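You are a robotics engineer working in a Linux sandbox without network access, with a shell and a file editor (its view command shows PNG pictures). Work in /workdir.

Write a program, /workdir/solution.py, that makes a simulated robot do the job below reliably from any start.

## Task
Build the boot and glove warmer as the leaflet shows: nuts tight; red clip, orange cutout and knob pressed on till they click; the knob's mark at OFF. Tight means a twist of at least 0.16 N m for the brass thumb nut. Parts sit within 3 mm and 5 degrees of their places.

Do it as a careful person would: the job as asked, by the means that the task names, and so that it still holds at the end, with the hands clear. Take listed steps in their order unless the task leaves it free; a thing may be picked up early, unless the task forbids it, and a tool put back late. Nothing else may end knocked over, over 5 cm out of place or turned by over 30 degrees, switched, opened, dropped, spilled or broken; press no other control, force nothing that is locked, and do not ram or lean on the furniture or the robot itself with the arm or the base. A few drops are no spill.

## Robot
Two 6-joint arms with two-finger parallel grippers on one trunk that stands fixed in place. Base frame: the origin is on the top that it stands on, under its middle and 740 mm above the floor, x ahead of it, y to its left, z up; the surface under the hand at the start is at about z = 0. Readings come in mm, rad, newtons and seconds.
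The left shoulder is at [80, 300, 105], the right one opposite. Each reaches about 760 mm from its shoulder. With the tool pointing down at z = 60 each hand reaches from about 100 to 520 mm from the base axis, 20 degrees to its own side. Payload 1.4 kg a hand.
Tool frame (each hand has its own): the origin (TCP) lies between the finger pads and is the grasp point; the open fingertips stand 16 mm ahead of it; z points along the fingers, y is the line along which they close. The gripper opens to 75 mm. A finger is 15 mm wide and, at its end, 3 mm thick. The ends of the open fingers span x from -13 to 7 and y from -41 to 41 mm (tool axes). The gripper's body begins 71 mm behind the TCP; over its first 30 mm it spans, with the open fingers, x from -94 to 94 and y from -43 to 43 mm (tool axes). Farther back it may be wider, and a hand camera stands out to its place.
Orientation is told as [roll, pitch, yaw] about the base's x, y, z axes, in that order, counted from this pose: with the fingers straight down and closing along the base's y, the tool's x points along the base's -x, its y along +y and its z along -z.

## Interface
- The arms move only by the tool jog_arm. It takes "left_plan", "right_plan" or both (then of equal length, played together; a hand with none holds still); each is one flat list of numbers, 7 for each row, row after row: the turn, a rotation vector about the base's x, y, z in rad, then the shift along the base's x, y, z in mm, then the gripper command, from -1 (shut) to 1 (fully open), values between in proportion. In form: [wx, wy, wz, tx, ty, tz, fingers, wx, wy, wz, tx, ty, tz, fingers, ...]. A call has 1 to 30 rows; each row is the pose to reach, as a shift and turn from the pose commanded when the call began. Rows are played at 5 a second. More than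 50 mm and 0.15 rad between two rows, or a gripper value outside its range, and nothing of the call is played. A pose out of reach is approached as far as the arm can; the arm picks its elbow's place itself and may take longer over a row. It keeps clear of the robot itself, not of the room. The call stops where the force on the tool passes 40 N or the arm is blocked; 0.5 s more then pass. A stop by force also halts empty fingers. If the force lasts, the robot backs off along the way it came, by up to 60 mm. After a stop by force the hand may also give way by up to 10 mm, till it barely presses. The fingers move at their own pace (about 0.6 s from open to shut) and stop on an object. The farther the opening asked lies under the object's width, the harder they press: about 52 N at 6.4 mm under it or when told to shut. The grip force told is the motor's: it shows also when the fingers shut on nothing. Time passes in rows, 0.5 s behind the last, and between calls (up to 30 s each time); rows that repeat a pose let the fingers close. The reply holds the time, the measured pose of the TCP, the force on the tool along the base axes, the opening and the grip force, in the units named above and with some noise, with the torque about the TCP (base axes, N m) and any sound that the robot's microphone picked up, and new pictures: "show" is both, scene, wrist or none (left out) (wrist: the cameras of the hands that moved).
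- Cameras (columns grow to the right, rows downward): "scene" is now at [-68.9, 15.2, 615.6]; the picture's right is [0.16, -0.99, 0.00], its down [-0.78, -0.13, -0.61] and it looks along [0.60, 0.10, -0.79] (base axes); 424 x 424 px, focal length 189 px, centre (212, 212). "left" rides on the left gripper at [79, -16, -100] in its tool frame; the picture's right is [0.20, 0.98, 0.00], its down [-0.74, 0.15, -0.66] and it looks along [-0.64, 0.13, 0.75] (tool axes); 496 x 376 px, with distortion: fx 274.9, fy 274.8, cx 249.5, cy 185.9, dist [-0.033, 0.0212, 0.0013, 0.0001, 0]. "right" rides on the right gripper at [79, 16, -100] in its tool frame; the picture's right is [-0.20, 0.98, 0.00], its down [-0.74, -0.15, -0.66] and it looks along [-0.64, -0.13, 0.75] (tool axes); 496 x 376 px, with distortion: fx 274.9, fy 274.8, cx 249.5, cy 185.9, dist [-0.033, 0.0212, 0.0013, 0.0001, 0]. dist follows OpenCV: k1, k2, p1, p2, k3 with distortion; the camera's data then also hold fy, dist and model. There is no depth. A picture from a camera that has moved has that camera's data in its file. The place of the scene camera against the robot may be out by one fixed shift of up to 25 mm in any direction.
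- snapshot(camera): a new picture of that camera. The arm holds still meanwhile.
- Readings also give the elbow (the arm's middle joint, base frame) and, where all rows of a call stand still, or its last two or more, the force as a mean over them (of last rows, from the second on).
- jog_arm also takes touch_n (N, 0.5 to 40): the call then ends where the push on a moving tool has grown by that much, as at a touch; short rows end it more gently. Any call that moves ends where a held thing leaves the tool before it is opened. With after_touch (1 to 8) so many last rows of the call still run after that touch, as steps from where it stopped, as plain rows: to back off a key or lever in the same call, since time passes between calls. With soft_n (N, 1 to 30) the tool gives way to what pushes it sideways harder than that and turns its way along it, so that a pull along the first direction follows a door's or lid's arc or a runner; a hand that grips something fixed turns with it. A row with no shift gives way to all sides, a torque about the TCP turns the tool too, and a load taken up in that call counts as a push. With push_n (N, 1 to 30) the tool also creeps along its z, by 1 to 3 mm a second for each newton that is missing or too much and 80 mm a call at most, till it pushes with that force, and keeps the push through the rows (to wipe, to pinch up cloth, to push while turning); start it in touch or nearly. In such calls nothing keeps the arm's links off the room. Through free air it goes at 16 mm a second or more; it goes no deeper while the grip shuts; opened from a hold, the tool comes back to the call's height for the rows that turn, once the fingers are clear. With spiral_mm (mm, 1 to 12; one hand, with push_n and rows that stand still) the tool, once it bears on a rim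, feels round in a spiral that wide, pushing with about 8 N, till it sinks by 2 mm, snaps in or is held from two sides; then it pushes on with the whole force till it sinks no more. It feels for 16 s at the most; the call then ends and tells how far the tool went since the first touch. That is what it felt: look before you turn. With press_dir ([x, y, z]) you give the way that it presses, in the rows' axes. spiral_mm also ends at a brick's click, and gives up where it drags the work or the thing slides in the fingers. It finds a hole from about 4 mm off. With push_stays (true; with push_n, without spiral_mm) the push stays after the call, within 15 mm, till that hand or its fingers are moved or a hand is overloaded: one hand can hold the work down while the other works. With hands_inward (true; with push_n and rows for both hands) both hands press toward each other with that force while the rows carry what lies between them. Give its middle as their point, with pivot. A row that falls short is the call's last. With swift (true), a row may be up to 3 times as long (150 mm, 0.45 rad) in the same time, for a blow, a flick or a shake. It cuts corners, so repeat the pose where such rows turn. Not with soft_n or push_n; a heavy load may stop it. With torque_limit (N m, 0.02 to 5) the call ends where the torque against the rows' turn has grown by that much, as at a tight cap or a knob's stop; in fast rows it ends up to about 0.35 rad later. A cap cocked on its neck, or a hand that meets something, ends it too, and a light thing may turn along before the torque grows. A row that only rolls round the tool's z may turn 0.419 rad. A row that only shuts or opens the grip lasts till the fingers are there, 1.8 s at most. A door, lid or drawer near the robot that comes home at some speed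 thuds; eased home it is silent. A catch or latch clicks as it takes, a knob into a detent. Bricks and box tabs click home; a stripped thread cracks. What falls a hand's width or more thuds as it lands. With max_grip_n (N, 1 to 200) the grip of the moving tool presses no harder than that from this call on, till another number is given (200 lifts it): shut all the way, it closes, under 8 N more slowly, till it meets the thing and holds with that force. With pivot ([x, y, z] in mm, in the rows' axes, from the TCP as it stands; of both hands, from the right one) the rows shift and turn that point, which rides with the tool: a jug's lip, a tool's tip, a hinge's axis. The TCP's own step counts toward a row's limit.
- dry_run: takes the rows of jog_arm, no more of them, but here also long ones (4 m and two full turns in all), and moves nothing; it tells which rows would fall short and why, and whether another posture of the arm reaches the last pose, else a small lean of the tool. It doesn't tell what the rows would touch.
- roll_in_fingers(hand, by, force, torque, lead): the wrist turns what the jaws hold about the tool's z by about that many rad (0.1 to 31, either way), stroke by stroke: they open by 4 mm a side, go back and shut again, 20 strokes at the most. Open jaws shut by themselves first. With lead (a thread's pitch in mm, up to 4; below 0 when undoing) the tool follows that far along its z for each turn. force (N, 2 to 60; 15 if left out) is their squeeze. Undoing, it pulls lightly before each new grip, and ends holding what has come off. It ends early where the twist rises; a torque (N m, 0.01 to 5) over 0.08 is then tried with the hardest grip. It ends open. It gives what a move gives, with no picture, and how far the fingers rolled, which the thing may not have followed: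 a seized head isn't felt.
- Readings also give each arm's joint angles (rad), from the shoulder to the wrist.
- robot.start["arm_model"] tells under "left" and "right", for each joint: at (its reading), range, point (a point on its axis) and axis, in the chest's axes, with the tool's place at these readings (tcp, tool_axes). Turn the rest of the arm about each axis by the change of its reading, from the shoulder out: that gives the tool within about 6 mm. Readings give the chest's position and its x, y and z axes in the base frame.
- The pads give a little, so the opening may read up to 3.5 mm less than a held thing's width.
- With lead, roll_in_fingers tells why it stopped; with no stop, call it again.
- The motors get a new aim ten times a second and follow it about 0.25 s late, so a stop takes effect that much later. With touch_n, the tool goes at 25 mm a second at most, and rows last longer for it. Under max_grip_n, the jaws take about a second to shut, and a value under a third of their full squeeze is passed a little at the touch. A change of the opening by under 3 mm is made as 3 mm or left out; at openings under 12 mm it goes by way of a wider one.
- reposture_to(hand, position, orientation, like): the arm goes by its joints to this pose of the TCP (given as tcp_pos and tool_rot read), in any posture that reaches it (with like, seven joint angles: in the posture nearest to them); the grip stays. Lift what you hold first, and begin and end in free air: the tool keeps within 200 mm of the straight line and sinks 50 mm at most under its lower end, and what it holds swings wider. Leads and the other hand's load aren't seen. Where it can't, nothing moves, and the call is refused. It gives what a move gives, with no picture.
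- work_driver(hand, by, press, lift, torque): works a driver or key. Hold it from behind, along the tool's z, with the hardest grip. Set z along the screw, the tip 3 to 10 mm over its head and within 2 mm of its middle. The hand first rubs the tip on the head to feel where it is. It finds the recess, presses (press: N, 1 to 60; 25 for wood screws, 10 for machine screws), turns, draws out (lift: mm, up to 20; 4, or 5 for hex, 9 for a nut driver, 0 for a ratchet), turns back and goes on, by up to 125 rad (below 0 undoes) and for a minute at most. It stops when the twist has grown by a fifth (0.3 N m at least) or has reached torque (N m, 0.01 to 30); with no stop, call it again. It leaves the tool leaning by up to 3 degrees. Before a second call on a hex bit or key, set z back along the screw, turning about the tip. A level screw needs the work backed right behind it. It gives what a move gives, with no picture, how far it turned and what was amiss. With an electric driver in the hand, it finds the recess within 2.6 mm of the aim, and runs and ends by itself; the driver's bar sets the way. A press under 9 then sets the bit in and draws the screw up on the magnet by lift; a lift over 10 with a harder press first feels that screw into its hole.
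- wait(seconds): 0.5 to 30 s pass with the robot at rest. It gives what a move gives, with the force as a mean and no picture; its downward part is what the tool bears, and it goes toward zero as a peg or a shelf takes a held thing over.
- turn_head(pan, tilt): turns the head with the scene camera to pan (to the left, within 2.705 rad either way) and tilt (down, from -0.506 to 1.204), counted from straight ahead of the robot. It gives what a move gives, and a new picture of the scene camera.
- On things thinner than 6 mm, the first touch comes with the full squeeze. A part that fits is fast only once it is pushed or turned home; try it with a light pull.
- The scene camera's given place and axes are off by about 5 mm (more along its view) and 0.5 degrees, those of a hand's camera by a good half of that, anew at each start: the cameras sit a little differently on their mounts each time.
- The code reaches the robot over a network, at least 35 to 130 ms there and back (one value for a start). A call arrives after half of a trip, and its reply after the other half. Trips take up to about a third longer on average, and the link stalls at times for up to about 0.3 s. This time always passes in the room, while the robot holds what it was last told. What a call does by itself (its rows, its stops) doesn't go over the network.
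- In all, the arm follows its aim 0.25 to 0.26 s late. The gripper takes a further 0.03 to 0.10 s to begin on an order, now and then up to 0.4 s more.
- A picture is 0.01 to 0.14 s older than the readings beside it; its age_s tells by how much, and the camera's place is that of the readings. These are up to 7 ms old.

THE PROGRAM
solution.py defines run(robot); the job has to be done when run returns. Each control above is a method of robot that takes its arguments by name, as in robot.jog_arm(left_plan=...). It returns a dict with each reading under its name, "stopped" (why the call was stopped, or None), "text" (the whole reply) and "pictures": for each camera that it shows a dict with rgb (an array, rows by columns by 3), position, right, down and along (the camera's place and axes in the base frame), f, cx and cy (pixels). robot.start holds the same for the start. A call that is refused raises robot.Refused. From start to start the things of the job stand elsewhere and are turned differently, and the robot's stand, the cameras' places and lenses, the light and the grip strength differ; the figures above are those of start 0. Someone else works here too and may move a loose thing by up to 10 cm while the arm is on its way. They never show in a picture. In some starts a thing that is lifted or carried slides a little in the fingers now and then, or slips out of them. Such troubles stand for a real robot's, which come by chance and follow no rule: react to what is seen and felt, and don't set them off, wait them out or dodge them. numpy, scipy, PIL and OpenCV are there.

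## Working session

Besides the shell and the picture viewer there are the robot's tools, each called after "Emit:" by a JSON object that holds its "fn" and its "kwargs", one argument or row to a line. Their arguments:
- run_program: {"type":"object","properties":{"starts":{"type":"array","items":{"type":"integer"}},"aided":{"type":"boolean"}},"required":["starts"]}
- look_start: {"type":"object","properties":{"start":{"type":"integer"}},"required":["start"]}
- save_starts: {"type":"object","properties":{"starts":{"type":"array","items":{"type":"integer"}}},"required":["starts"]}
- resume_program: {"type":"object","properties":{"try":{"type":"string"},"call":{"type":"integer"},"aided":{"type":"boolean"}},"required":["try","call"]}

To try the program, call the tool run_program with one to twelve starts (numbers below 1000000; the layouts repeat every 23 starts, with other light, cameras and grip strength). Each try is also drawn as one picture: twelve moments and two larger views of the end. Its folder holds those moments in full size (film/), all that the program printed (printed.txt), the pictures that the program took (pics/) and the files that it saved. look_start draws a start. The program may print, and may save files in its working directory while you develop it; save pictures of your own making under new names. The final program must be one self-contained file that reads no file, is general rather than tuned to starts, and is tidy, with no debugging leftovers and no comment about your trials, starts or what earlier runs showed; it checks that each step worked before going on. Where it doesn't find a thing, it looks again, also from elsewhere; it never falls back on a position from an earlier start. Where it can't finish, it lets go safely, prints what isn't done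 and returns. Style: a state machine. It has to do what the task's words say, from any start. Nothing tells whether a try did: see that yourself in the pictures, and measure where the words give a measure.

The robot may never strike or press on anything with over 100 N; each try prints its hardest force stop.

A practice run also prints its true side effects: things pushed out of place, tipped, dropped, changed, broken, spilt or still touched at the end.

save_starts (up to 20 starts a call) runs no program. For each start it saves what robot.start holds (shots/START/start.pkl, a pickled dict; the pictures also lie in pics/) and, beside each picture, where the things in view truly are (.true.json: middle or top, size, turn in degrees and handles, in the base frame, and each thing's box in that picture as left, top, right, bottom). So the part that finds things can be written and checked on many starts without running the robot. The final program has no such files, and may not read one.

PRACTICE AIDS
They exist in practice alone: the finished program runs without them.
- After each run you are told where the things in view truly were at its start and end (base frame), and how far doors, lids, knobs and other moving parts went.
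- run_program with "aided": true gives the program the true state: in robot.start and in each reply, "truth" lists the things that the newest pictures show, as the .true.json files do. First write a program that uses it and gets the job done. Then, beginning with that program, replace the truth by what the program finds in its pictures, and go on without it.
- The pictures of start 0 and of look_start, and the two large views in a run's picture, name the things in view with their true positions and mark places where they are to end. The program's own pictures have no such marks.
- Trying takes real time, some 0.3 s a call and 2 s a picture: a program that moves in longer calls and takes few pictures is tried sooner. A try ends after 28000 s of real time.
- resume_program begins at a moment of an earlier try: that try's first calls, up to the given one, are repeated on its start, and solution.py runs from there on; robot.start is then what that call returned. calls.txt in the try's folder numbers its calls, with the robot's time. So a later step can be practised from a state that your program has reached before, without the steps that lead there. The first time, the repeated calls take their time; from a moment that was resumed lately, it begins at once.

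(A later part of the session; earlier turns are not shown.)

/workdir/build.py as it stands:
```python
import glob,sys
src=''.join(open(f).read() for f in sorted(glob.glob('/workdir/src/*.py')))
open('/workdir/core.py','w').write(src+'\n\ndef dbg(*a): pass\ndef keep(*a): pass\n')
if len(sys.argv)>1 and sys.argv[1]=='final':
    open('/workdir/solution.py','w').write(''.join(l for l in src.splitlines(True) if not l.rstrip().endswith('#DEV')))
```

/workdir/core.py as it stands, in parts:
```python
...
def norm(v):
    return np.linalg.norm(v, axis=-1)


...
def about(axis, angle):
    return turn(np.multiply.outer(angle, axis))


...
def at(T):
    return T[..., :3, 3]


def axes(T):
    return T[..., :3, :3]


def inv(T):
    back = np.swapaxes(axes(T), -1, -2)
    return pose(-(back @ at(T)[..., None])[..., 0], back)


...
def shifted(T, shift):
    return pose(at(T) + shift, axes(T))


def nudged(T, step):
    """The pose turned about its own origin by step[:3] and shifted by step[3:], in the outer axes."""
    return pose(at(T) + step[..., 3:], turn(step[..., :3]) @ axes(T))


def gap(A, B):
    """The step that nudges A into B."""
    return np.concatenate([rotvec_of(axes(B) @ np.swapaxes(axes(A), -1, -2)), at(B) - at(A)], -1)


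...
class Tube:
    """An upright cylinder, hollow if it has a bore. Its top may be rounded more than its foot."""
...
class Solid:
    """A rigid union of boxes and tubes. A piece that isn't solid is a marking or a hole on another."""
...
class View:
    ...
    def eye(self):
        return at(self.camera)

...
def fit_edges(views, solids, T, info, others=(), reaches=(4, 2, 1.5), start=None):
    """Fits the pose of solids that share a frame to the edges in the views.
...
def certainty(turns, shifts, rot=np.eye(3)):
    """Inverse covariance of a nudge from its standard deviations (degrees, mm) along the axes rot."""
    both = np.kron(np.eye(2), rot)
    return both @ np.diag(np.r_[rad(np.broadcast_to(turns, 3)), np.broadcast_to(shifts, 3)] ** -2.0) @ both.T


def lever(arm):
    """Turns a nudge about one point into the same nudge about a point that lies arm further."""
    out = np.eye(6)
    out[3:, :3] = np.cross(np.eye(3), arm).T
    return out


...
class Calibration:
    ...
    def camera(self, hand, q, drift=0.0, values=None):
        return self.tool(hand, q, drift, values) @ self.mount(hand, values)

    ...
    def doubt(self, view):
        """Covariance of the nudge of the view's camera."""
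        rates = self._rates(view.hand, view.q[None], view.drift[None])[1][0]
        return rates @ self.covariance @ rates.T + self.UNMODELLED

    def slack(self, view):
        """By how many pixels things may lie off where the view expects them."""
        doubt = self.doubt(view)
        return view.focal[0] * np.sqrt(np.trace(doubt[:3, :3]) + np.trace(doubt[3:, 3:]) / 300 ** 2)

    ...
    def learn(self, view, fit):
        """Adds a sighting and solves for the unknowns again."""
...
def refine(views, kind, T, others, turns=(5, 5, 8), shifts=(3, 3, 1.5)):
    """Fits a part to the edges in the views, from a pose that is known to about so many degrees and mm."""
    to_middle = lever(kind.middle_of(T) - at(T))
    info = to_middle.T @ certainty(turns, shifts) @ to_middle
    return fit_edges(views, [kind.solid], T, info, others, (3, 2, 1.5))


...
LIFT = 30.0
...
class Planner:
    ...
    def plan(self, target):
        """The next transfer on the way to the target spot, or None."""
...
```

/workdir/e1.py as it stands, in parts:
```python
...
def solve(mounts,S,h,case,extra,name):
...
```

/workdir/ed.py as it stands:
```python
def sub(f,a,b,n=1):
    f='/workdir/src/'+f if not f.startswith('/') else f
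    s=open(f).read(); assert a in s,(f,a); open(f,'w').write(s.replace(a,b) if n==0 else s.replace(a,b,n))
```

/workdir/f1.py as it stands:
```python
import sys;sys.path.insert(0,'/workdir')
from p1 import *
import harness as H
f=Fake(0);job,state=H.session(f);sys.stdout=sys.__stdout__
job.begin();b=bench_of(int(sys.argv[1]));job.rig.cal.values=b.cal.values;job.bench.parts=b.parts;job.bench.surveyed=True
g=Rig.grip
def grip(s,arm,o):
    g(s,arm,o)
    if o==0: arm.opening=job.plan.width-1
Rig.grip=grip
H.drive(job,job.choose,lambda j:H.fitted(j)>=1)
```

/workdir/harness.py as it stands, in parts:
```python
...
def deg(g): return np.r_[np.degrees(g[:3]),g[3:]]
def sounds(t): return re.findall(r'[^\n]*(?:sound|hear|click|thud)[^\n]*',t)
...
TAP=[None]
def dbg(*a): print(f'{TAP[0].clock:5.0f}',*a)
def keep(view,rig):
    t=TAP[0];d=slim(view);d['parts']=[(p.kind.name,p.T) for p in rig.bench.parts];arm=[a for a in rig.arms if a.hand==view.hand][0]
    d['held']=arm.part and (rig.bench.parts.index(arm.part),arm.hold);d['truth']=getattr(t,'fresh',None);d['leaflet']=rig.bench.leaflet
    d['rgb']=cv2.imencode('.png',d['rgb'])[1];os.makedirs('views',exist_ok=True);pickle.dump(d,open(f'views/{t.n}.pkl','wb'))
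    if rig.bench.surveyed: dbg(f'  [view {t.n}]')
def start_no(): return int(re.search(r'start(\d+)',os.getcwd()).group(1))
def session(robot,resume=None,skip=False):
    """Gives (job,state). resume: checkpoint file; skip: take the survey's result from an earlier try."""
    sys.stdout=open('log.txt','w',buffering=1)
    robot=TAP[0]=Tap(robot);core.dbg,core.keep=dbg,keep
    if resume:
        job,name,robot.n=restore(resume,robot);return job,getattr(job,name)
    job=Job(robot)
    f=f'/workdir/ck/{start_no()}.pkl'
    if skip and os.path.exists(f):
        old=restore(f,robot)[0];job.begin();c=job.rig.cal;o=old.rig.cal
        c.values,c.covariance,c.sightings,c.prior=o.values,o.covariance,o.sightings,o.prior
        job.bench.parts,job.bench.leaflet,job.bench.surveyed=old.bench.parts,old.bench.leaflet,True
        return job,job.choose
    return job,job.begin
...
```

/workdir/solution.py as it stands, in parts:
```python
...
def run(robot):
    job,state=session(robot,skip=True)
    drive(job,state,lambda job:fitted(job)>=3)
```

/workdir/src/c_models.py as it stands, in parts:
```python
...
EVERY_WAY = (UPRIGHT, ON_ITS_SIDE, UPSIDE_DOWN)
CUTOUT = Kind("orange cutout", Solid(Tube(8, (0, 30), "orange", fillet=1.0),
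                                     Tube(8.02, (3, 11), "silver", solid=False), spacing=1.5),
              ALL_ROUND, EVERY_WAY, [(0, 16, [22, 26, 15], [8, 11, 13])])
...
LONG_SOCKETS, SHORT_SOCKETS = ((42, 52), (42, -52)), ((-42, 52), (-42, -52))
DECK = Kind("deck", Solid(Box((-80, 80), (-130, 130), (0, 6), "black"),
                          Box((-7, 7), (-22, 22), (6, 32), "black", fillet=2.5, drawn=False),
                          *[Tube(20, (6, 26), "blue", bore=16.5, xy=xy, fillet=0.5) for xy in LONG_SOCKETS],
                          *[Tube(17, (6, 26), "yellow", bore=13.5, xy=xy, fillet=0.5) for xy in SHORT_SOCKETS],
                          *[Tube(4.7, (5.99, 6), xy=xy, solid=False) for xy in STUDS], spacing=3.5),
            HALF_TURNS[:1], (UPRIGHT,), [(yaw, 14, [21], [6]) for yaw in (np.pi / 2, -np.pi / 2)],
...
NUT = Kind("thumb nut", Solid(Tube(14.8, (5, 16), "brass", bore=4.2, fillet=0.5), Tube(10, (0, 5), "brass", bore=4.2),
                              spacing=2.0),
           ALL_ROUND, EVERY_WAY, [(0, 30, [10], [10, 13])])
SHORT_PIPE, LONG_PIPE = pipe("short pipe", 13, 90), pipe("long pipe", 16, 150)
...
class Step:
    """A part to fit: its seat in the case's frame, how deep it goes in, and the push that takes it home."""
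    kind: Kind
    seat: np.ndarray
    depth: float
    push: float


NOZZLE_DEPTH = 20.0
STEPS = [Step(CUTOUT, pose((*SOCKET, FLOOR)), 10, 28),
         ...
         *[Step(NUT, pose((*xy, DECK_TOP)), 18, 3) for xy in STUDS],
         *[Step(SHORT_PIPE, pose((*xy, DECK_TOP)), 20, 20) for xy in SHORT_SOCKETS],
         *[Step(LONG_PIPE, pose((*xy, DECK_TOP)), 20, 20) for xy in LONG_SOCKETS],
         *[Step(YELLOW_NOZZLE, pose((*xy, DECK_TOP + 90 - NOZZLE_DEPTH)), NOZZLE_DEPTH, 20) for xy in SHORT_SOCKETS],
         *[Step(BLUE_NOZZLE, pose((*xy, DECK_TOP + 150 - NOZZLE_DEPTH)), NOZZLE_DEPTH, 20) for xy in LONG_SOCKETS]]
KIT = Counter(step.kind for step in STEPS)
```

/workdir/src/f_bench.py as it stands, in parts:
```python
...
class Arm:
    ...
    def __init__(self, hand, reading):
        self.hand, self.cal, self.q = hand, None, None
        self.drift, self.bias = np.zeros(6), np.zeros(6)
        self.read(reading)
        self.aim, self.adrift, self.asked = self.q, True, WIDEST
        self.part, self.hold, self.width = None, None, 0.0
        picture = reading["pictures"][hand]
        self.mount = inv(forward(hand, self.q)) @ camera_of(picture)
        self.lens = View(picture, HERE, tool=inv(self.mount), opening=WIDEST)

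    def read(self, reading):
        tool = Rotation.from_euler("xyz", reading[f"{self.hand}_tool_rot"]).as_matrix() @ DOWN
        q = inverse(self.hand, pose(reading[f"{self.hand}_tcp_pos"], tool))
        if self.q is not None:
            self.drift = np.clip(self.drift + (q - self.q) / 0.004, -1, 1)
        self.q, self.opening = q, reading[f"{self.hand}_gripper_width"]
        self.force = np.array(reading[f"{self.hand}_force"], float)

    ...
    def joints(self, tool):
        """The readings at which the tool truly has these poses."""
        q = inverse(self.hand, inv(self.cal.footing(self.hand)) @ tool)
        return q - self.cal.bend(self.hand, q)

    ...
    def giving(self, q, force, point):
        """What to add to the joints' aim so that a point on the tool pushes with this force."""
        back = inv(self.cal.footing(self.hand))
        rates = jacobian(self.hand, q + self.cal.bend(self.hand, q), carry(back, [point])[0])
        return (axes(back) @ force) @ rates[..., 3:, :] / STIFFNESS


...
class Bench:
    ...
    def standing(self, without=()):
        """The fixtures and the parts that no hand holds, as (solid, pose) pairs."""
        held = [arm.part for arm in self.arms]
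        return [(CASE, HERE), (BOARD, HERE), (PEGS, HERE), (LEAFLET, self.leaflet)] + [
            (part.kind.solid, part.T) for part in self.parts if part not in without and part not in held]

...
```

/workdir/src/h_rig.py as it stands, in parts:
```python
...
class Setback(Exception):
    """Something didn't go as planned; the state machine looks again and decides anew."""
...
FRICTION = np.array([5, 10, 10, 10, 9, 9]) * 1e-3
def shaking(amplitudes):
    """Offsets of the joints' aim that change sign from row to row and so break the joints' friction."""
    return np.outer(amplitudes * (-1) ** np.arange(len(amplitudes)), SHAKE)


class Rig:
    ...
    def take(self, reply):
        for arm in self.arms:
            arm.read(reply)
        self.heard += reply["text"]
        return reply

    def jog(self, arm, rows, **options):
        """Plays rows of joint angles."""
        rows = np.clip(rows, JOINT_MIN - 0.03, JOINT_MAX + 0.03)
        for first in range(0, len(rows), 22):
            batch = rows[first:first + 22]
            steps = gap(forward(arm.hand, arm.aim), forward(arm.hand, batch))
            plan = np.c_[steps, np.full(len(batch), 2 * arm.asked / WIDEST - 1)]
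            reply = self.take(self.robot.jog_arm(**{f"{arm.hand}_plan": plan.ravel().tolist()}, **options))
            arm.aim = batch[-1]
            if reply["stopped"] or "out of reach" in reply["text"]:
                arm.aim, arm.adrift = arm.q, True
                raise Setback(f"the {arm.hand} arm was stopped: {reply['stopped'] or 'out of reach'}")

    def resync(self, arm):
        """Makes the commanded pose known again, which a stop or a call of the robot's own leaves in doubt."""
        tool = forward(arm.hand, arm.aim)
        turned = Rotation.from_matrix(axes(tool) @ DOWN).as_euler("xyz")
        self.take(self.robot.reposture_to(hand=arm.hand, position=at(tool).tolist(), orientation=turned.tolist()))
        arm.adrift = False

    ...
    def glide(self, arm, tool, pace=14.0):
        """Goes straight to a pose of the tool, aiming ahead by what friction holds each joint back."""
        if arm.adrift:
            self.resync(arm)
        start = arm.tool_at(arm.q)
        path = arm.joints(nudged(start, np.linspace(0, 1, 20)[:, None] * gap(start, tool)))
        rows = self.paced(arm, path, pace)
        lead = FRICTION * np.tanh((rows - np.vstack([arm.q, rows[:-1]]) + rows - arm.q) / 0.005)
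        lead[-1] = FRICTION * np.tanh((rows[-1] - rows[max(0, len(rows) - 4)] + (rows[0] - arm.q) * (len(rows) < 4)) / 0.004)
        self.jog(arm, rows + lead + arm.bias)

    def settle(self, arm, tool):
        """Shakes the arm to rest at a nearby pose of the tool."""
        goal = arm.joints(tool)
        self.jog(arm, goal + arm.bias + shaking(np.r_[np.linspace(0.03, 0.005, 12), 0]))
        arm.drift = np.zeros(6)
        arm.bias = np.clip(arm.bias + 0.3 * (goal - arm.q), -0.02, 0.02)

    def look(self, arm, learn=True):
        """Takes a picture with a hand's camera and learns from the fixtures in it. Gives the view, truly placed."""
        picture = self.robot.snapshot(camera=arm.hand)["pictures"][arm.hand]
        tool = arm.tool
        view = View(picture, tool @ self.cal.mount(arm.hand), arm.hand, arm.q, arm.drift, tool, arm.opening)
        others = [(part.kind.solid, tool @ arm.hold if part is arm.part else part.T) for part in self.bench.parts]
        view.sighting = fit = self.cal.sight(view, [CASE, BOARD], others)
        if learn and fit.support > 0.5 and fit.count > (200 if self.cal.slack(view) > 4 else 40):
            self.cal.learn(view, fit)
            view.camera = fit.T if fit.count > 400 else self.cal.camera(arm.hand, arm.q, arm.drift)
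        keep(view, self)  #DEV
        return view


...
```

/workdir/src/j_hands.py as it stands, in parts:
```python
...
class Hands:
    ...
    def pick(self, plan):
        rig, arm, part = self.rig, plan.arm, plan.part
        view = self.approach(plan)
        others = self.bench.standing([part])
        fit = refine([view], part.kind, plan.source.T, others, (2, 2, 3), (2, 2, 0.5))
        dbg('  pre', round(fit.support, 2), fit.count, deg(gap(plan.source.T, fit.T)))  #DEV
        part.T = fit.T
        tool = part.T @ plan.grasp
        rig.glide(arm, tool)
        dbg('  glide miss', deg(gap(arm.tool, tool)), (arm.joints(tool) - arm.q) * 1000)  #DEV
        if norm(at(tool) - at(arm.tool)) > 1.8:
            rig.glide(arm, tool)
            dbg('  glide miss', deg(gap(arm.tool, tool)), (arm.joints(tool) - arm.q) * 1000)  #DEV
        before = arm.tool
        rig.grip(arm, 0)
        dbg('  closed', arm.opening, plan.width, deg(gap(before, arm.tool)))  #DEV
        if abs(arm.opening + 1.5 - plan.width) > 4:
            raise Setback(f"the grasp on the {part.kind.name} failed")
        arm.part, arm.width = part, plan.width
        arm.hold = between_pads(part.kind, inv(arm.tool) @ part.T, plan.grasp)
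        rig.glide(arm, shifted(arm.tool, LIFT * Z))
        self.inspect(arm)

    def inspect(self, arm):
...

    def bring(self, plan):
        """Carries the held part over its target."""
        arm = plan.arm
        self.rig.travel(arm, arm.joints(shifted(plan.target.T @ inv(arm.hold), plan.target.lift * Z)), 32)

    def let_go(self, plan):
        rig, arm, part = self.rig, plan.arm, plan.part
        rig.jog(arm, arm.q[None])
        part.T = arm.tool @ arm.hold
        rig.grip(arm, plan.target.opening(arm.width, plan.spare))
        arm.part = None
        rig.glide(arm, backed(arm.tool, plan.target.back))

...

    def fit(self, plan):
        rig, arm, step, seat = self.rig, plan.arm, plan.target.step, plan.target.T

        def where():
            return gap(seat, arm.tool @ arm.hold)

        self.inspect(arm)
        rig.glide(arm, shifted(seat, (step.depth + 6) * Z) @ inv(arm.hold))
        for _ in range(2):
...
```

View /workdir/v/m.png

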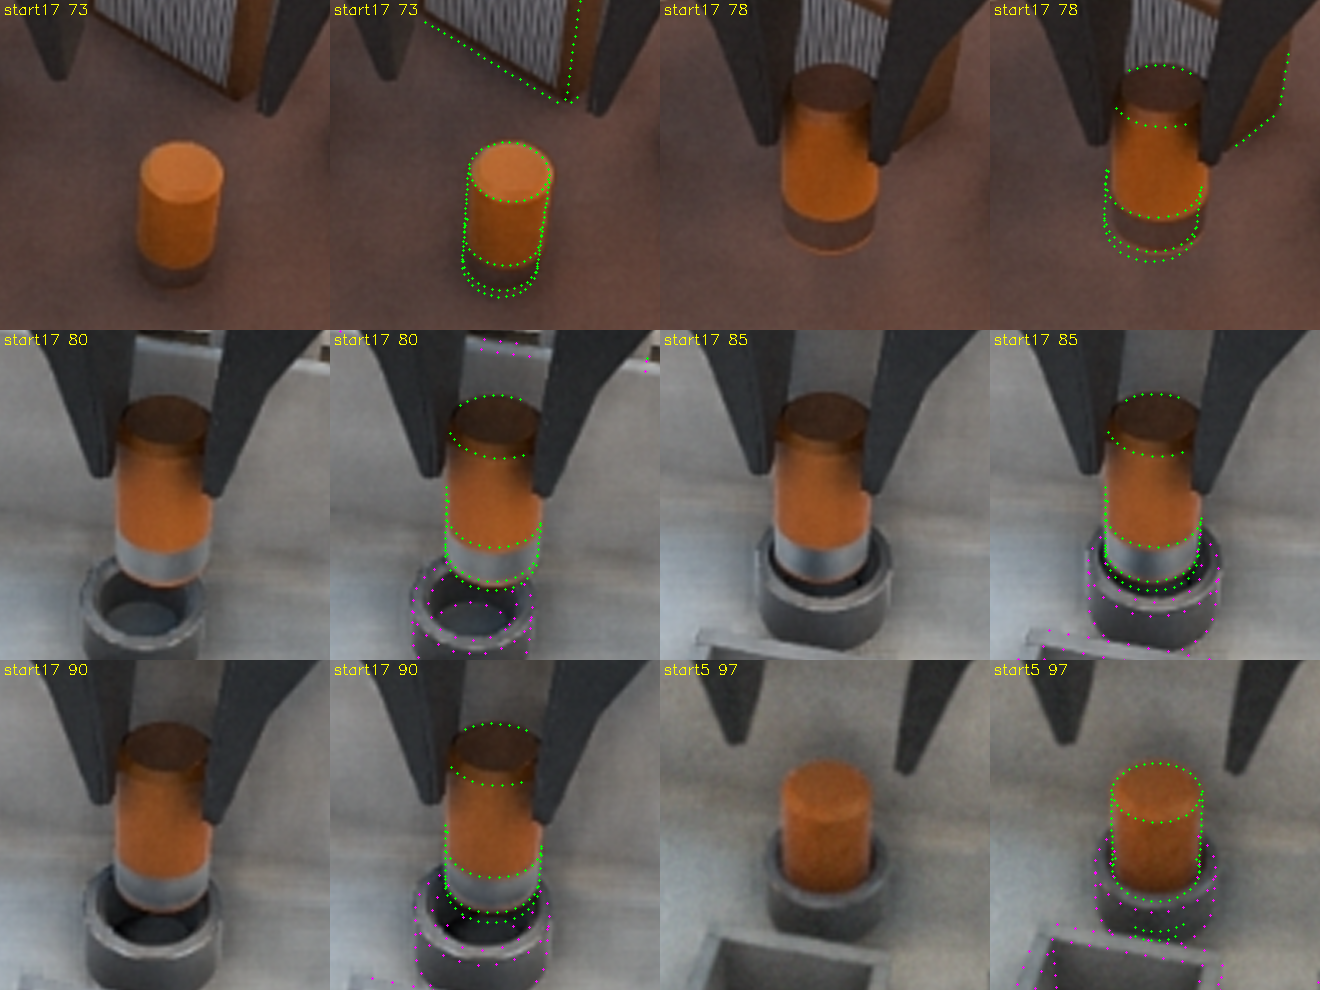

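```bash
cd /workdir && python3 - <<'E'
from ed import sub
f='c_models.py'
sub(f,'''Solid(Tube(8, (0, 30), "orange", fillet=1.0),
                                     Tube(8.02, (3, 11), "silver", solid=False), spacing=1.5)''','''Solid(Tube(8, (0, 30), "orange", fillet=0.5, dome=1.5),
                                     Tube(8.02, (1, 9), "silver", solid=False), spacing=1.5)''')
sub(f,'''    """A part to fit: its seat in the case's frame, how deep it goes in, and the push that takes it home."""''','''    """A part to fit: its seat in the case's frame, how deep it goes in, the push that takes it home and the kind
    of part that takes it, where that isn't the case."""''')
sub(f,'''    push: float

''','''    push: float
    onto: Kind = None

''')
sub(f,'''20, 20) for xy in SHORT_SOCKETS]''','''20, 20, DECK) for xy in SHORT_SOCKETS]''')
sub(f,'''20, 20) for xy in LONG_SOCKETS]''','''20, 20, DECK) for xy in LONG_SOCKETS]''')
sub(f,'''NOZZLE_DEPTH, 20) for xy in SHORT_SOCKETS],''','''NOZZLE_DEPTH, 20, SHORT_PIPE)
           for xy in SHORT_SOCKETS],''')
sub(f,'''NOZZLE_DEPTH, 20) for xy in LONG_SOCKETS]]''','''NOZZLE_DEPTH, 20, LONG_PIPE)
           for xy in LONG_SOCKETS]]''')
f='h_rig.py'
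sub(f,'''        if learn and fit.support > 0.5 and fit.count > (200 if self.cal.slack(view) > 4 else 40):
            self.cal.learn(view, fit)
            view.camera = fit.T if fit.count > 400 else self.cal.camera(arm.hand, arm.q, arm.drift)
''','''        if fit.support > 0.5 and fit.count > (200 if self.cal.slack(view) > 4 else 40):
            if learn:
                self.cal.learn(view, fit)
            view.camera = fit.T if fit.count > 200 else self.cal.camera(arm.hand, arm.q, arm.drift)
''')
sub(f,'''        lead = FRICTION * np.tanh((rows - np.vstack([arm.q, rows[:-1]]) + rows - arm.q) / 0.005)
        lead[-1] = FRICTION * np.tanh((rows[-1] - rows[max(0, len(rows) - 4)] + (rows[0] - arm.q) * (len(rows) < 4)) / 0.004)
        self.jog(arm, rows + lead + arm.bias)
''','''        rows = np.vstack([rows, rows[-1]])
        before = np.vstack([[arm.q] * 4, rows])[:len(rows)]
        self.jog(arm, rows + FRICTION * np.tanh((rows - before) / 0.004) + arm.bias)
''')
sub(f,'''            arm.aim = batch[-1]
''','''            trace(arm, batch, options)  #DEV
            arm.aim = batch[-1]
''')
sub('/workdir/build.py',"def keep(*a): pass","def keep(*a): pass\\ndef trace(*a): pass")
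sub('/workdir/harness.py',"core.dbg,core.keep=dbg,keep","core.dbg,core.keep,core.trace=dbg,keep,trace")
sub('/workdir/harness.py',"def start_no()","""def trace(arm,rows,options):
    with open('trace.pkl','ab') as h: pickle.dump((TAP[0].n,sys._getframe(2).f_code.co_name,arm.hand,arm.aim,rows,arm.q,arm.bias,arm.part and arm.part.kind.name,arm.force),h)
def start_no()""")
sub('f_bench.py','self.part, self.hold, self.width = None, None, 0.0','self.part, self.hold, self.width, self.belief = None, None, 0.0, None')
s=open('/workdir/src/j_hands.py').read()
a=s.index('        rig.glide(arm, shifted(arm.tool, LIFT * Z))');b=s.index('    def bring')
s=s[:a]+'''        to_pads = lever(-at(arm.hold))
        arm.belief = arm.hold, to_pads.T @ certainty((1, 2, 1), (1.0, 1.0, 0.8)) @ to_pads
        rig.glide(arm, shifted(arm.tool, LIFT * Z))
        self.inspect(arm, rig.look(arm))

    def inspect(self, arm, view):
        """Fits the held part's pose in the fingers to a view."""
        (hold, info), to_case = arm.belief, np.kron(np.eye(2), axes(view.tool))
        fit = fit_edges([view], [arm.part.kind.solid], view.tool @ hold, to_case @ info @ to_case.T,
                        self.bench.standing(), (4, 2, 1.5))
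        dbg('  hold', round(fit.support, 2), fit.count, deg(gap(hold, inv(view.tool) @ fit.T)), 'sight', round(view.sighting.support, 2), view.sighting.count, deg(gap(arm.tool, view.tool)))  #DEV
        arm.hold = inv(view.tool) @ fit.T

    def sighted_seat(self, plan, touching=False):
        """Looks at the held part and its seat. Gives the seat where the arm's readings have it.

        A part that touches the seat's rim tells its height, which one picture leaves in doubt.
        """
        arm, step, seat = plan.arm, plan.target.step, plan.target.T
        view = self.rig.look(arm, learn=not touching)
        if step.onto:
            under = min((part for part in self.bench.parts if part.kind is step.onto and part.step),
                        key=lambda part: norm(at(part.T) - at(seat)))
            others = self.bench.standing([under]) + [(step.kind.solid, view.tool @ arm.hold)]
            fit = refine([view], under.kind, under.T, others, 0.3, 0.6)
            dbg('  under', round(fit.support, 2), fit.count, deg(gap(under.T, fit.T)))  #DEV
            seat = fit.T @ inv(under.step.seat) @ seat
        if touching:
            (hold, info), up = arm.belief, np.r_[0, 0, 0, axes(view.tool)[2]]
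            info = info + np.outer(up, up) / 0.5 ** 2
            too_high = at(view.tool @ hold)[2] - at(seat)[2] - step.depth
            arm.belief = nudged(hold, np.linalg.solve(info, -up * too_high / 0.5 ** 2)), info
        self.inspect(arm, view)
        return arm.tool @ inv(view.tool) @ seat

'''+s[b:]
s=s.replace('''        self.inspect(arm)
        tool = plan.target.T''','''        self.inspect(arm, rig.look(arm))
        tool = plan.target.T''')
a=s.index('    def fit(self')
s=s[:a]+'''    def bearing(self, arm, seat, height, force):
        """The joints' aim that holds the part this high over its seat and pushes it down with this force."""
        T = shifted(seat, height * Z)
        q = arm.joints(T @ inv(arm.hold))
        return q + arm.bias + arm.giving(q, -force * Z, at(T))

    def enter(self, plan):
        """Finds the way into the seat. Gives the seat where the arm's readings have it."""
        rig, arm, depth = self.rig, plan.arm, plan.target.step.depth
        seat = self.sighted_seat(plan)
        rig.glide(arm, shifted(seat, (depth + 5) * Z) @ inv(arm.hold))
        for attempt in range(14):
            aside = 0.45 * np.sqrt(max(0, attempt - 2)) * about(Z, 2.4 * attempt) @ X
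            rig.settle(arm, shifted(seat, aside + (depth + 4) * Z) @ inv(arm.hold))
            if attempt == 0:
                seat = self.sighted_seat(plan)
            dbg('  hover', deg(gap(seat, arm.tool @ arm.hold)), aside)  #DEV
            heights, forces = [3, 2, 1, 0, -0.5, -1, -1, -1, -1, -1, -1, -1], [0, 0, 0, 0, 0, 0, .5, 1, 1.5, 2, 3, 3]
            rows = [self.bearing(arm, shifted(seat, aside), depth + h, f) for h, f in zip(heights, forces)]
            rig.jog(arm, rows + shaking(np.r_[np.full(11, 0.024), 0]))
            miss = gap(seat, arm.tool @ arm.hold)
            dbg('  seek', deg(miss), arm.force)  #DEV
            if miss[5] < depth - 2.5:
                return seat
            if attempt < 2:
                seat = self.sighted_seat(plan, touching=True)
                dbg('  touching', deg(gap(seat, arm.tool @ arm.hold)))  #DEV
        raise Setback(f"the {plan.part.kind.name} didn't find its seat")

    def fit(self, plan):
        rig, arm, step = self.rig, plan.arm, plan.target.step
        seat = self.enter(plan)

        def where():
            return gap(seat, arm.tool @ arm.hold)

        heights = np.linspace(where()[5], 0, int(abs(where()[5]) / 2.5) + 3)
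        rig.heard = ""
        rig.jog(arm, [self.bearing(arm, seat, h, 2) for h in heights] + shaking(np.full(len(heights), 0.02)), touch_n=25) if False else None
        for _ in range(12):
            before = where()[5]
            heights = np.maximum(before - np.array([2, 4, 6, 8, 8, 8]), 0)
            rig.jog(arm, [self.bearing(arm, seat, h, 2) for h in heights] + shaking(np.r_[np.full(5, 0.024), 0]))
            dbg('  lower', deg(where()), arm.force, sounds(rig.heard))  #DEV
            if where()[5] > before - 1 or where()[5] < 0.3:
                break
        for force in np.arange(4, step.push + 1, 4):
            rows = np.linspace(arm.aim, self.bearing(arm, seat, max(0, where()[5] - 1), force), 3)[1:]
            rig.jog(arm, np.vstack([rows, rows[-1] + shaking(np.r_[np.full(3, 0.02), 0])]))
            dbg('  push', force, deg(where()), arm.force, sounds(rig.heard))  #DEV
            if "snap" in rig.heard or "click" in rig.heard:
                break
        rig.jog(arm, np.linspace(arm.aim, self.bearing(arm, seat, max(0, where()[5]), 0), 5)[1:] + shaking(np.array([0, 0.02, 0.015, 0])))
        dbg('  eased', deg(where()), arm.force)  #DEV
        if step.kind is NUT:
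            rig.look(arm, False)
            for _ in range(3):
                reply = rig.take(rig.robot.roll_in_fingers(hand=arm.hand, by=31.0, force=20, torque=0.2, lead=1.25))
                dbg(reply["text"][:600])  #DEV
                dbg('  rolled', deg(where()), arm.force)  #DEV
                rig.look(arm, False)
                if "twist" in reply["text"]:
                    break
            arm.aim, arm.adrift, arm.asked = arm.q, True, arm.opening
            rig.resync(arm)
        self.let_go(plan)
        view = rig.look(arm)
        fit = refine([view], step.kind, plan.target.T, self.bench.standing([plan.part]), (2, 2, 3), (1, 1, 4))
        dbg('  left', round(fit.support, 2), fit.count, deg(gap(plan.target.T, fit.T)))  #DEV
        plan.part.T, plan.part.step = step.seat, step
'''
s=s.replace('''        rig.jog(arm, [self.bearing(arm, seat, h, 2) for h in heights] + shaking(np.full(len(heights), 0.02)), touch_n=25) if False else None
''','').replace('''        heights = np.linspace(where()[5], 0, int(abs(where()[5]) / 2.5) + 3)
''','')
open('/workdir/src/j_hands.py','w').write(s)
E
sed -i 's/fitted(job)>=3/False/' solution.py; python3 build.py; cd /tmp/x_start0 && python3 /workdir/f1.py 5 | tail -22; ls /workdir/ck
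```

```text
   18   [view 14]
   18   hold 0.0 91 [ 0.  0.  0. -0. -0. -0.] sight 0.0 0 [-0.  0. -0.  0. -0.  0.]
   18 == deliver call 14
   22   [view 16]
   22   hold 0.0 91 [-0. -0. -0. -0. -0. -0.] sight 0.0 481 [ 0.  0. -0. -0. -0.  0.]
   27   [view 19]
   27   hold 0.0 91 [-0. -0. -0. -0. -0. -0.] sight 0.0 486 [-0.  0.  0.  0.  0.  0.]
   27   hover [-0. -0. -0.  0. -0. 14.] [0. 0. 0.]
   30   seek [ 0.4  1.7  0.  -6.6  1.7  2. ] [0. 0. 0.]
   31   lower [ 0.3  1.1  0.  -4.5  1.2 -4.7] [0. 0. 0.] []
   33   push 4 [ 0.6  2.2  0.  -8.9  2.3 -9.3] [0. 0. 0.] []
   35   push 8 [  1.1   4.4   0.  -18.    4.7 -18.2] [0. 0. 0.] []
   37   push 12 [  1.7   6.7   0.  -27.5   7.1 -26.6] [0. 0. 0.] []
   39   push 16 [  2.2   8.9   0.  -37.2   9.6 -34.6] [0. 0. 0.] []
   40   push 20 [  2.8  11.1   0.  -47.   12.1 -42.1] [0. 0. 0.] []
   42   push 24 [  3.4  13.4   0.  -57.1  14.7 -49.1] [0. 0. 0.] []
   44   push 28 [  3.9  15.6   0.  -67.3  17.3 -55.7] [0. 0. 0.] []
   45   eased [ 0.   0.   0.  -0.1  0.  -0.1] [0. 0. 0.]
   49   [view 33]
   49   left 0.0 50 [0. 0. 0. 0. 0. 0.]
   49 == choose call 33
   49 end; cpu 6 real 4
0.pkl
1.pkl
17.pkl
5.pkl
```

Emit:
{"fn": "run_program", "kwargs": {
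  "starts": [5,17,0,1,4,14],
  "aided": true
}}

```text
start 5: the program ran to its end; ended at 129 s after 83 calls; force stops 0; side effects: none; picture: runs/013_start5/film.png
truly, at the start (base frame, mm): white fan wheel middle [450.0, -11.0, 20.0], turned -127.0 degrees; copper heater block middle [455.0, -75.0, 26.0], turned -90.0 degrees; green dust filter middle [496.0, -149.0, 29.0], turned 124.0 degrees; black charcoal filter middle [474.0, -216.0, 29.0], turned 106.0 degrees; black warmer deck middle [239.0, 502.0, 22.0], turned 67.0 degrees; long air pipe middle [574.0, 699.0, 15.0], turned 133.0 degrees; blue boot nozzle middle [515.0, 493.0, 29.0], turned 97.0 degrees; yellow glove nozzle middle [285.0, -85.0, 32.0], turned -90.0 degrees; long air pipe middle [444.0, 441.0, 81.0], turned 119.0 degrees; blue boot nozzle middle [472.0, 208.0, 32.0], turned 30.0 degrees; short air pipe middle [397.0, 381.0, 51.0], turned 133.0 degrees; yellow glove nozzle middle [230.0, -190.0, 32.0], turned 82.0 degrees; brass thumb nut middle [375.0, -110.0, 14.0], turned -90.0 degrees; brass thumb nut middle [406.0, -205.0, 14.0], turned -153.0 degrees; white timer knob middle [296.0, -154.0, 16.0], turned 8.0 degrees; grey warmer case middle [320.0, 205.0, 47.0], turned -90.0 degrees
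truly, at the end (base frame, mm): copper heater block middle [345.0, 210.0, 32.0], turned -89.0 degrees; green dust filter middle [496.0, -149.0, 29.0], turned 124.0 degrees; black charcoal filter middle [474.0, -216.0, 29.0], turned 106.0 degrees; black warmer deck middle [239.0, 502.0, 22.0], turned 67.0 degrees; long air pipe middle [574.0, 699.0, 15.0], turned 133.0 degrees; short air pipe middle [426.0, 686.0, 13.0], turned -1.0 degrees; yellow glove nozzle middle [285.0, -85.0, 32.0], turned -90.0 degrees; long air pipe middle [444.0, 441.0, 81.0], turned 119.0 degrees; short air pipe middle [397.0, 381.0, 51.0], turned 133.0 degrees; yellow glove nozzle middle [230.0, -190.0, 32.0], turned 82.0 degrees; brass thumb nut middle [375.0, -110.0, 14.0], turned -90.0 degrees; brass thumb nut middle [406.0, -205.0, 14.0], turned -153.0 degrees; white timer knob middle [296.0, -154.0, 15.0], turned 8.0 degrees; brown parts board middle [345.0, 205.0, 11.0], turned -90.0 degrees; grey warmer case middle [320.0, 205.0, 47.0], turned -90.0 degrees; warmer leaflet middle [610.0, 205.0, 133.0], turned -90.0 degrees

start 17: the program ran to its end; ended at 149 s after 95 calls; force stops 0; side effects: none; picture: runs/013_start17/film.png
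truly, at the start (base frame, mm): white fan wheel middle [445.0, 5.0, 20.0], turned -90.0 degrees; copper heater block middle [441.0, -86.0, 26.0], turned -70.0 degrees; green dust filter middle [535.0, -118.0, 6.0], turned -91.0 degrees; black charcoal filter middle [532.0, -209.0, 8.0], turned -1.0 degrees; black warmer deck middle [211.0, 571.0, 22.0], turned -107.0 degrees; long air pipe middle [490.0, 653.0, 75.0], turned -152.0 degrees; blue boot nozzle middle [394.0, 469.0, 32.0], turned -163.0 degrees; short air pipe middle [513.0, 538.0, 45.0], turned 168.0 degrees; yellow glove nozzle middle [308.0, -190.0, 32.0], turned 143.0 degrees; long air pipe middle [465.0, 525.0, 81.0], turned -90.0 degrees; blue boot nozzle middle [407.0, 388.0, 32.0], turned -86.0 degrees; short air pipe middle [466.0, 194.0, 51.0], turned 106.0 degrees; yellow glove nozzle middle [205.0, -176.0, 32.0], turned -66.0 degrees; orange thermal cutout middle [375.0, -45.0, 21.0], turned -90.0 degrees; brass thumb nut middle [375.0, -110.0, 14.0], turned -90.0 degrees; brass thumb nut middle [363.0, -193.0, 14.0], turned 6.0 degrees
truly, at the end (base frame, mm): white fan wheel middle [345.0, 267.0, 36.0], turned 8.0 degrees; copper heater block middle [345.0, 211.0, 32.0], turned -90.0 degrees; green dust filter middle [535.0, -118.0, 6.0], turned -91.0 degrees; black charcoal filter middle [532.0, -209.0, 8.0], turned -1.0 degrees; black warmer deck middle [211.0, 571.0, 22.0], turned -107.0 degrees; blue boot nozzle middle [394.0, 469.0, 32.0], turned -163.0 degrees; short air pipe middle [513.0, 538.0, 45.0], turned 168.0 degrees; yellow glove nozzle middle [308.0, -190.0, 32.0], turned 143.0 degrees; long air pipe middle [465.0, 525.0, 81.0], turned -90.0 degrees; blue boot nozzle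 middle [407.0, 388.0, 32.0], turned -86.0 degrees; short air pipe middle [466.0, 194.0, 51.0], turned 106.0 degrees; yellow glove nozzle middle [205.0, -176.0, 32.0], turned -66.0 degrees; red fan clip middle [345.0, 267.0, 56.0], turned 51.0 degrees; orange thermal cutout middle [399.0, 210.0, 27.0], turned -52.0 degrees; brass thumb nut middle [375.0, -110.0, 14.0], turned -90.0 degrees; brass thumb nut middle [363.0, -193.0, 14.0], turned 6.0 degrees

start 0: the program ran to its end; ended at 729 s after 326 calls; force stops 0; side effects: warm glove pipe0 is still touched; picture: runs/013_start0/film.png
truly, at the start (base frame, mm): white fan wheel middle [446.0, -179.0, 20.0], turned 9.0 degrees; copper heater block middle [455.0, -275.0, 26.0], turned -90.0 degrees; green dust filter middle [455.0, -330.0, 29.0], turned -90.0 degrees; black charcoal filter middle [519.0, -432.0, 23.0], turned -9.0 degrees; black warmer deck middle [261.0, 396.0, 22.0], turned 82.0 degrees; long air pipe middle [478.0, 452.0, 75.0], turned 67.0 degrees; blue boot nozzle middle [408.0, 388.0, 32.0], turned 70.0 degrees; short air pipe middle [496.0, 279.0, 51.0], turned 57.0 degrees; yellow glove nozzle middle [285.0, -285.0, 32.0], turned -90.0 degrees; long air pipe middle [421.0, 293.0, 81.0], turned -12.0 degrees; blue boot nozzle middle [389.0, 174.0, 32.0], turned 180.0 degrees; short air pipe middle [483.0, 45.0, 51.0], turned -63.0 degrees; yellow glove nozzle middle [285.0, -365.0, 32.0], turned -90.0 degrees; red fan clip middle [490.0, -79.0, 12.0], turned 125.0 degrees; orange thermal cutout middle [443.0, -376.0, 14.0], turned -137.0 degrees; brass thumb nut middle [460.0, -443.0, 8.0], turned 171.0 degrees
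truly, at the end (base frame, mm): black warmer deck middle [359.0, 12.0, 82.0], turned -84.0 degrees; short air pipe middle [305.0, 56.0, 137.0], turned 10.0 degrees; yellow glove nozzle middle [285.0, -285.0, 32.0], turned -90.0 degrees; long air pipe middle [421.0, 293.0, 81.0], turned -12.0 degrees; blue boot nozzle middle [389.0, 174.0, 32.0], turned 180.0 degrees; short air pipe middle [483.0, 45.0, 51.0], turned -62.0 degrees; yellow glove nozzle middle [285.0, -365.0, 32.0], turned -90.0 degrees; brass thumb nut middle [369.0, -96.0, 87.0], turned 167.0 degrees; brass thumb nut middle [348.0, 119.0, 87.0], turned -130.0 degrees; white timer knob middle [249.0, 1.0, 46.0], turned -83.0 degrees; grey warmer case middle [334.0, 9.0, 47.0], turned -84.0 degrees; brown parts board middle [345.0, 5.0, 11.0], turned -90.0 degrees; warmer leaflet middle [618.0, 8.0, 133.0], turned -91.0 degrees

start 1: the program ran to its end; ended at 79 s after 43 calls; force stops 0; side effects: none; picture: runs/013_start1/film.png
truly, at the start (base frame, mm): white fan wheel middle [445.0, 5.0, 20.0], turned -90.0 degrees; copper heater block middle [452.0, -52.0, 26.0], turned 98.0 degrees; green dust filter middle [516.0, -87.0, 23.0], turned -16.0 degrees; black charcoal filter middle [496.0, -155.0, 29.0], turned 100.0 degrees; black warmer deck middle [200.0, 539.0, 22.0], turned 30.0 degrees; blue boot nozzle middle [400.0, 555.0, 32.0], turned -90.0 degrees; short air pipe middle [456.0, 571.0, 51.0], turned -95.0 degrees; yellow glove nozzle middle [285.0, -85.0, 32.0], turned -90.0 degrees; long air pipe middle [594.0, 677.0, 16.0], turned -86.0 degrees; blue boot nozzle middle [412.0, 378.0, 32.0], turned -109.0 degrees; short air pipe middle [480.0, 326.0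, 51.0], turned 21.0 degrees; yellow glove nozzle middle [281.0, -186.0, 32.0], turned -37.0 degrees; orange thermal cutout middle [418.0, -265.0, 8.0], turned -47.0 degrees; brass thumb nut middle [375.0, -110.0, 14.0], turned -90.0 degrees; brass thumb nut middle [375.0, -180.0, 14.0], turned -90.0 degrees; white timer knob middle [285.0, 5.0, 16.0], turned -90.0 degrees
truly, at the end (base frame, mm): white fan wheel middle [445.0, 5.0, 20.0], turned -90.0 degrees; copper heater block middle [452.0, -52.0, 26.0], turned 98.0 degrees; green dust filter middle [516.0, -87.0, 23.0], turned -16.0 degrees; black charcoal filter middle [496.0, -155.0, 29.0], turned 100.0 degrees; black warmer deck middle [200.0, 539.0, 22.0], turned 30.0 degrees; long air pipe middle [440.0, 624.0, 81.0], turned -107.0 degrees; short air pipe middle [456.0, 571.0, 51.0], turned -95.0 degrees; yellow glove nozzle middle [285.0, -85.0, 32.0], turned -90.0 degrees; long air pipe middle [594.0, 677.0, 16.0], turned -86.0 degrees; short air pipe middle [480.0, 326.0, 51.0], turned 21.0 degrees; yellow glove nozzle middle [281.0, -186.0, 32.0], turned -37.0 degrees; orange thermal cutout middle [89.0, 29.0, 8.0], turned -179.0 degrees; brass thumb nut middle [375.0, -110.0, 14.0], turned -90.0 degrees; brass thumb nut middle [375.0, -180.0, 14.0], turned -90.0 degrees; white timer knob middle [285.0, 5.0, 16.0], turned -90.0 degrees; grey warmer case middle [320.0, 205.0, 47.0], turned -90.0 degrees

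start 4: the program ran to its end; ended at 213 s after 92 calls; force stops 0; side effects: warm cutout is still touched; picture: runs/013_start4/film.png
truly, at the start (base frame, mm): white fan wheel middle [461.0, -383.0, 20.0], turned -33.0 degrees; copper heater block middle [455.0, -475.0, 26.0], turned -90.0 degrees; green dust filter middle [385.0, -637.0, 23.0], turned -92.0 degrees; black charcoal filter middle [455.0, -585.0, 29.0], turned -90.0 degrees; black warmer deck middle [210.0, 74.0, 22.0], turned 160.0 degrees; long air pipe middle [436.0, 330.0, 15.0], turned 177.0 degrees; blue boot nozzle middle [392.0, 135.0, 32.0], turned -2.0 degrees; short air pipe middle [519.0, 218.0, 45.0], turned -161.0 degrees; yellow glove nozzle middle [285.0, -485.0, 32.0], turned -90.0 degrees; long air pipe middle [486.0, 167.0, 81.0], turned -82.0 degrees; blue boot nozzle middle [405.0, 3.0, 32.0], turned 95.0 degrees; short air pipe middle [476.0, -146.0, 51.0], turned 160.0 degrees; yellow glove nozzle middle [285.0, -565.0, 32.0], turned -90.0 degrees; orange thermal cutout middle [455.0, -553.0, 14.0], turned 130.0 degrees; brass thumb nut middle [485.0, -630.0, 11.0], turned -147.0 degrees; brass thumb nut middle [351.0, -573.0, 14.0], turned 117.0 degrees
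truly, at the end (base frame, mm): white fan wheel middle [461.0, -383.0, 20.0], turned -33.0 degrees; copper heater block middle [455.0, -475.0, 26.0], turned -90.0 degrees; green dust filter middle [385.0, -637.0, 23.0], turned -92.0 degrees; black charcoal filter middle [455.0, -585.0, 29.0], turned -90.0 degrees; black warmer deck middle [210.0, 74.0, 22.0], turned 160.0 degrees; long air pipe middle [436.0, 330.0, 15.0], turned 177.0 degrees; blue boot nozzle middle [392.0, 135.0, 32.0], turned -2.0 degrees; short air pipe middle [519.0, 218.0, 45.0], turned -161.0 degrees; long air pipe middle [486.0, 167.0, 81.0], turned -82.0 degrees; blue boot nozzle middle [405.0, 3.0, 32.0], turned 96.0 degrees; short air pipe middle [476.0, -146.0, 51.0], turned 160.0 degrees; red fan clip middle [490.0, -317.0, 12.0], turned 16.0 degrees; orange thermal cutout middle [53.0, -554.0, 40.0], turned 69.0 degrees; grey warmer case middle [320.0, -195.0, 47.0], turned -90.0 degrees

start 14: the program ran to its end; ended at 381 s after 174 calls; force stops 0; side effects: warm heater is still touched; picture: runs/013_start14/film.png
truly, at the start (base frame, mm): white fan wheel middle [395.0, -45.0, 20.0], turned -90.0 degrees; copper heater block middle [441.0, -127.0, 26.0], turned 29.0 degrees; green dust filter middle [289.0, -295.0, 23.0], turned -100.0 degrees; black charcoal filter middle [483.0, -251.0, 11.0], turned 26.0 degrees; black warmer deck middle [173.0, 522.0, 22.0], turned -68.0 degrees; blue boot nozzle middle [471.0, 466.0, 26.0], turned -58.0 degrees; yellow glove nozzle middle [235.0, -135.0, 32.0], turned -90.0 degrees; long air pipe middle [348.0, 450.0, 81.0], turned -39.0 degrees; blue boot nozzle middle [350.0, 385.0, 32.0], turned -90.0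 degrees; short air pipe middle [434.0, 314.0, 51.0], turned -114.0 degrees; yellow glove nozzle middle [261.0, -232.0, 32.0], turned -90.0 degrees; orange thermal cutout middle [386.0, -179.0, 14.0], turned 60.0 degrees; brass thumb nut middle [325.0, -160.0, 14.0], turned -90.0 degrees; brass thumb nut middle [366.0, -286.0, 8.0], turned 127.0 degrees; white timer knob middle [163.0, -242.0, 16.0], turned 17.0 degrees; brown parts board middle [295.0, 155.0, 11.0], turned -90.0 degrees
truly, at the end (base frame, mm): white fan wheel middle [295.0, 218.0, 36.0], turned -90.0 degrees; copper heater block middle [440.0, -128.0, 49.0], turned 29.0 degrees; green dust filter middle [289.0, -295.0, 23.0], turned -100.0 degrees; black charcoal filter middle [483.0, -252.0, 11.0], turned 1.0 degrees; black warmer deck middle [173.0, 522.0, 22.0], turned -68.0 degrees; long air pipe middle [407.0, 596.0, 75.0], turned 95.0 degrees; blue boot nozzle middle [471.0, 466.0, 26.0], turned -58.0 degrees; short air pipe middle [339.0, 565.0, 51.0], turned 171.0 degrees; yellow glove nozzle middle [235.0, -135.0, 32.0], turned -90.0 degrees; long air pipe middle [348.0, 450.0, 81.0], turned -39.0 degrees; blue boot nozzle middle [350.0, 385.0, 32.0], turned -90.0 degrees; short air pipe middle [434.0, 314.0, 51.0], turned -114.0 degrees; yellow glove nozzle middle [261.0, -232.0, 32.0], turned -90.0 degrees; red fan clip middle [431.0, 68.0, 12.0], turned 157.0 degrees; orange thermal cutout middle [349.0, 160.0, 27.0], turned -22.0 degrees; brass thumb nut middle [325.0, -160.0, 14.0], turned -90.0 degrees
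```

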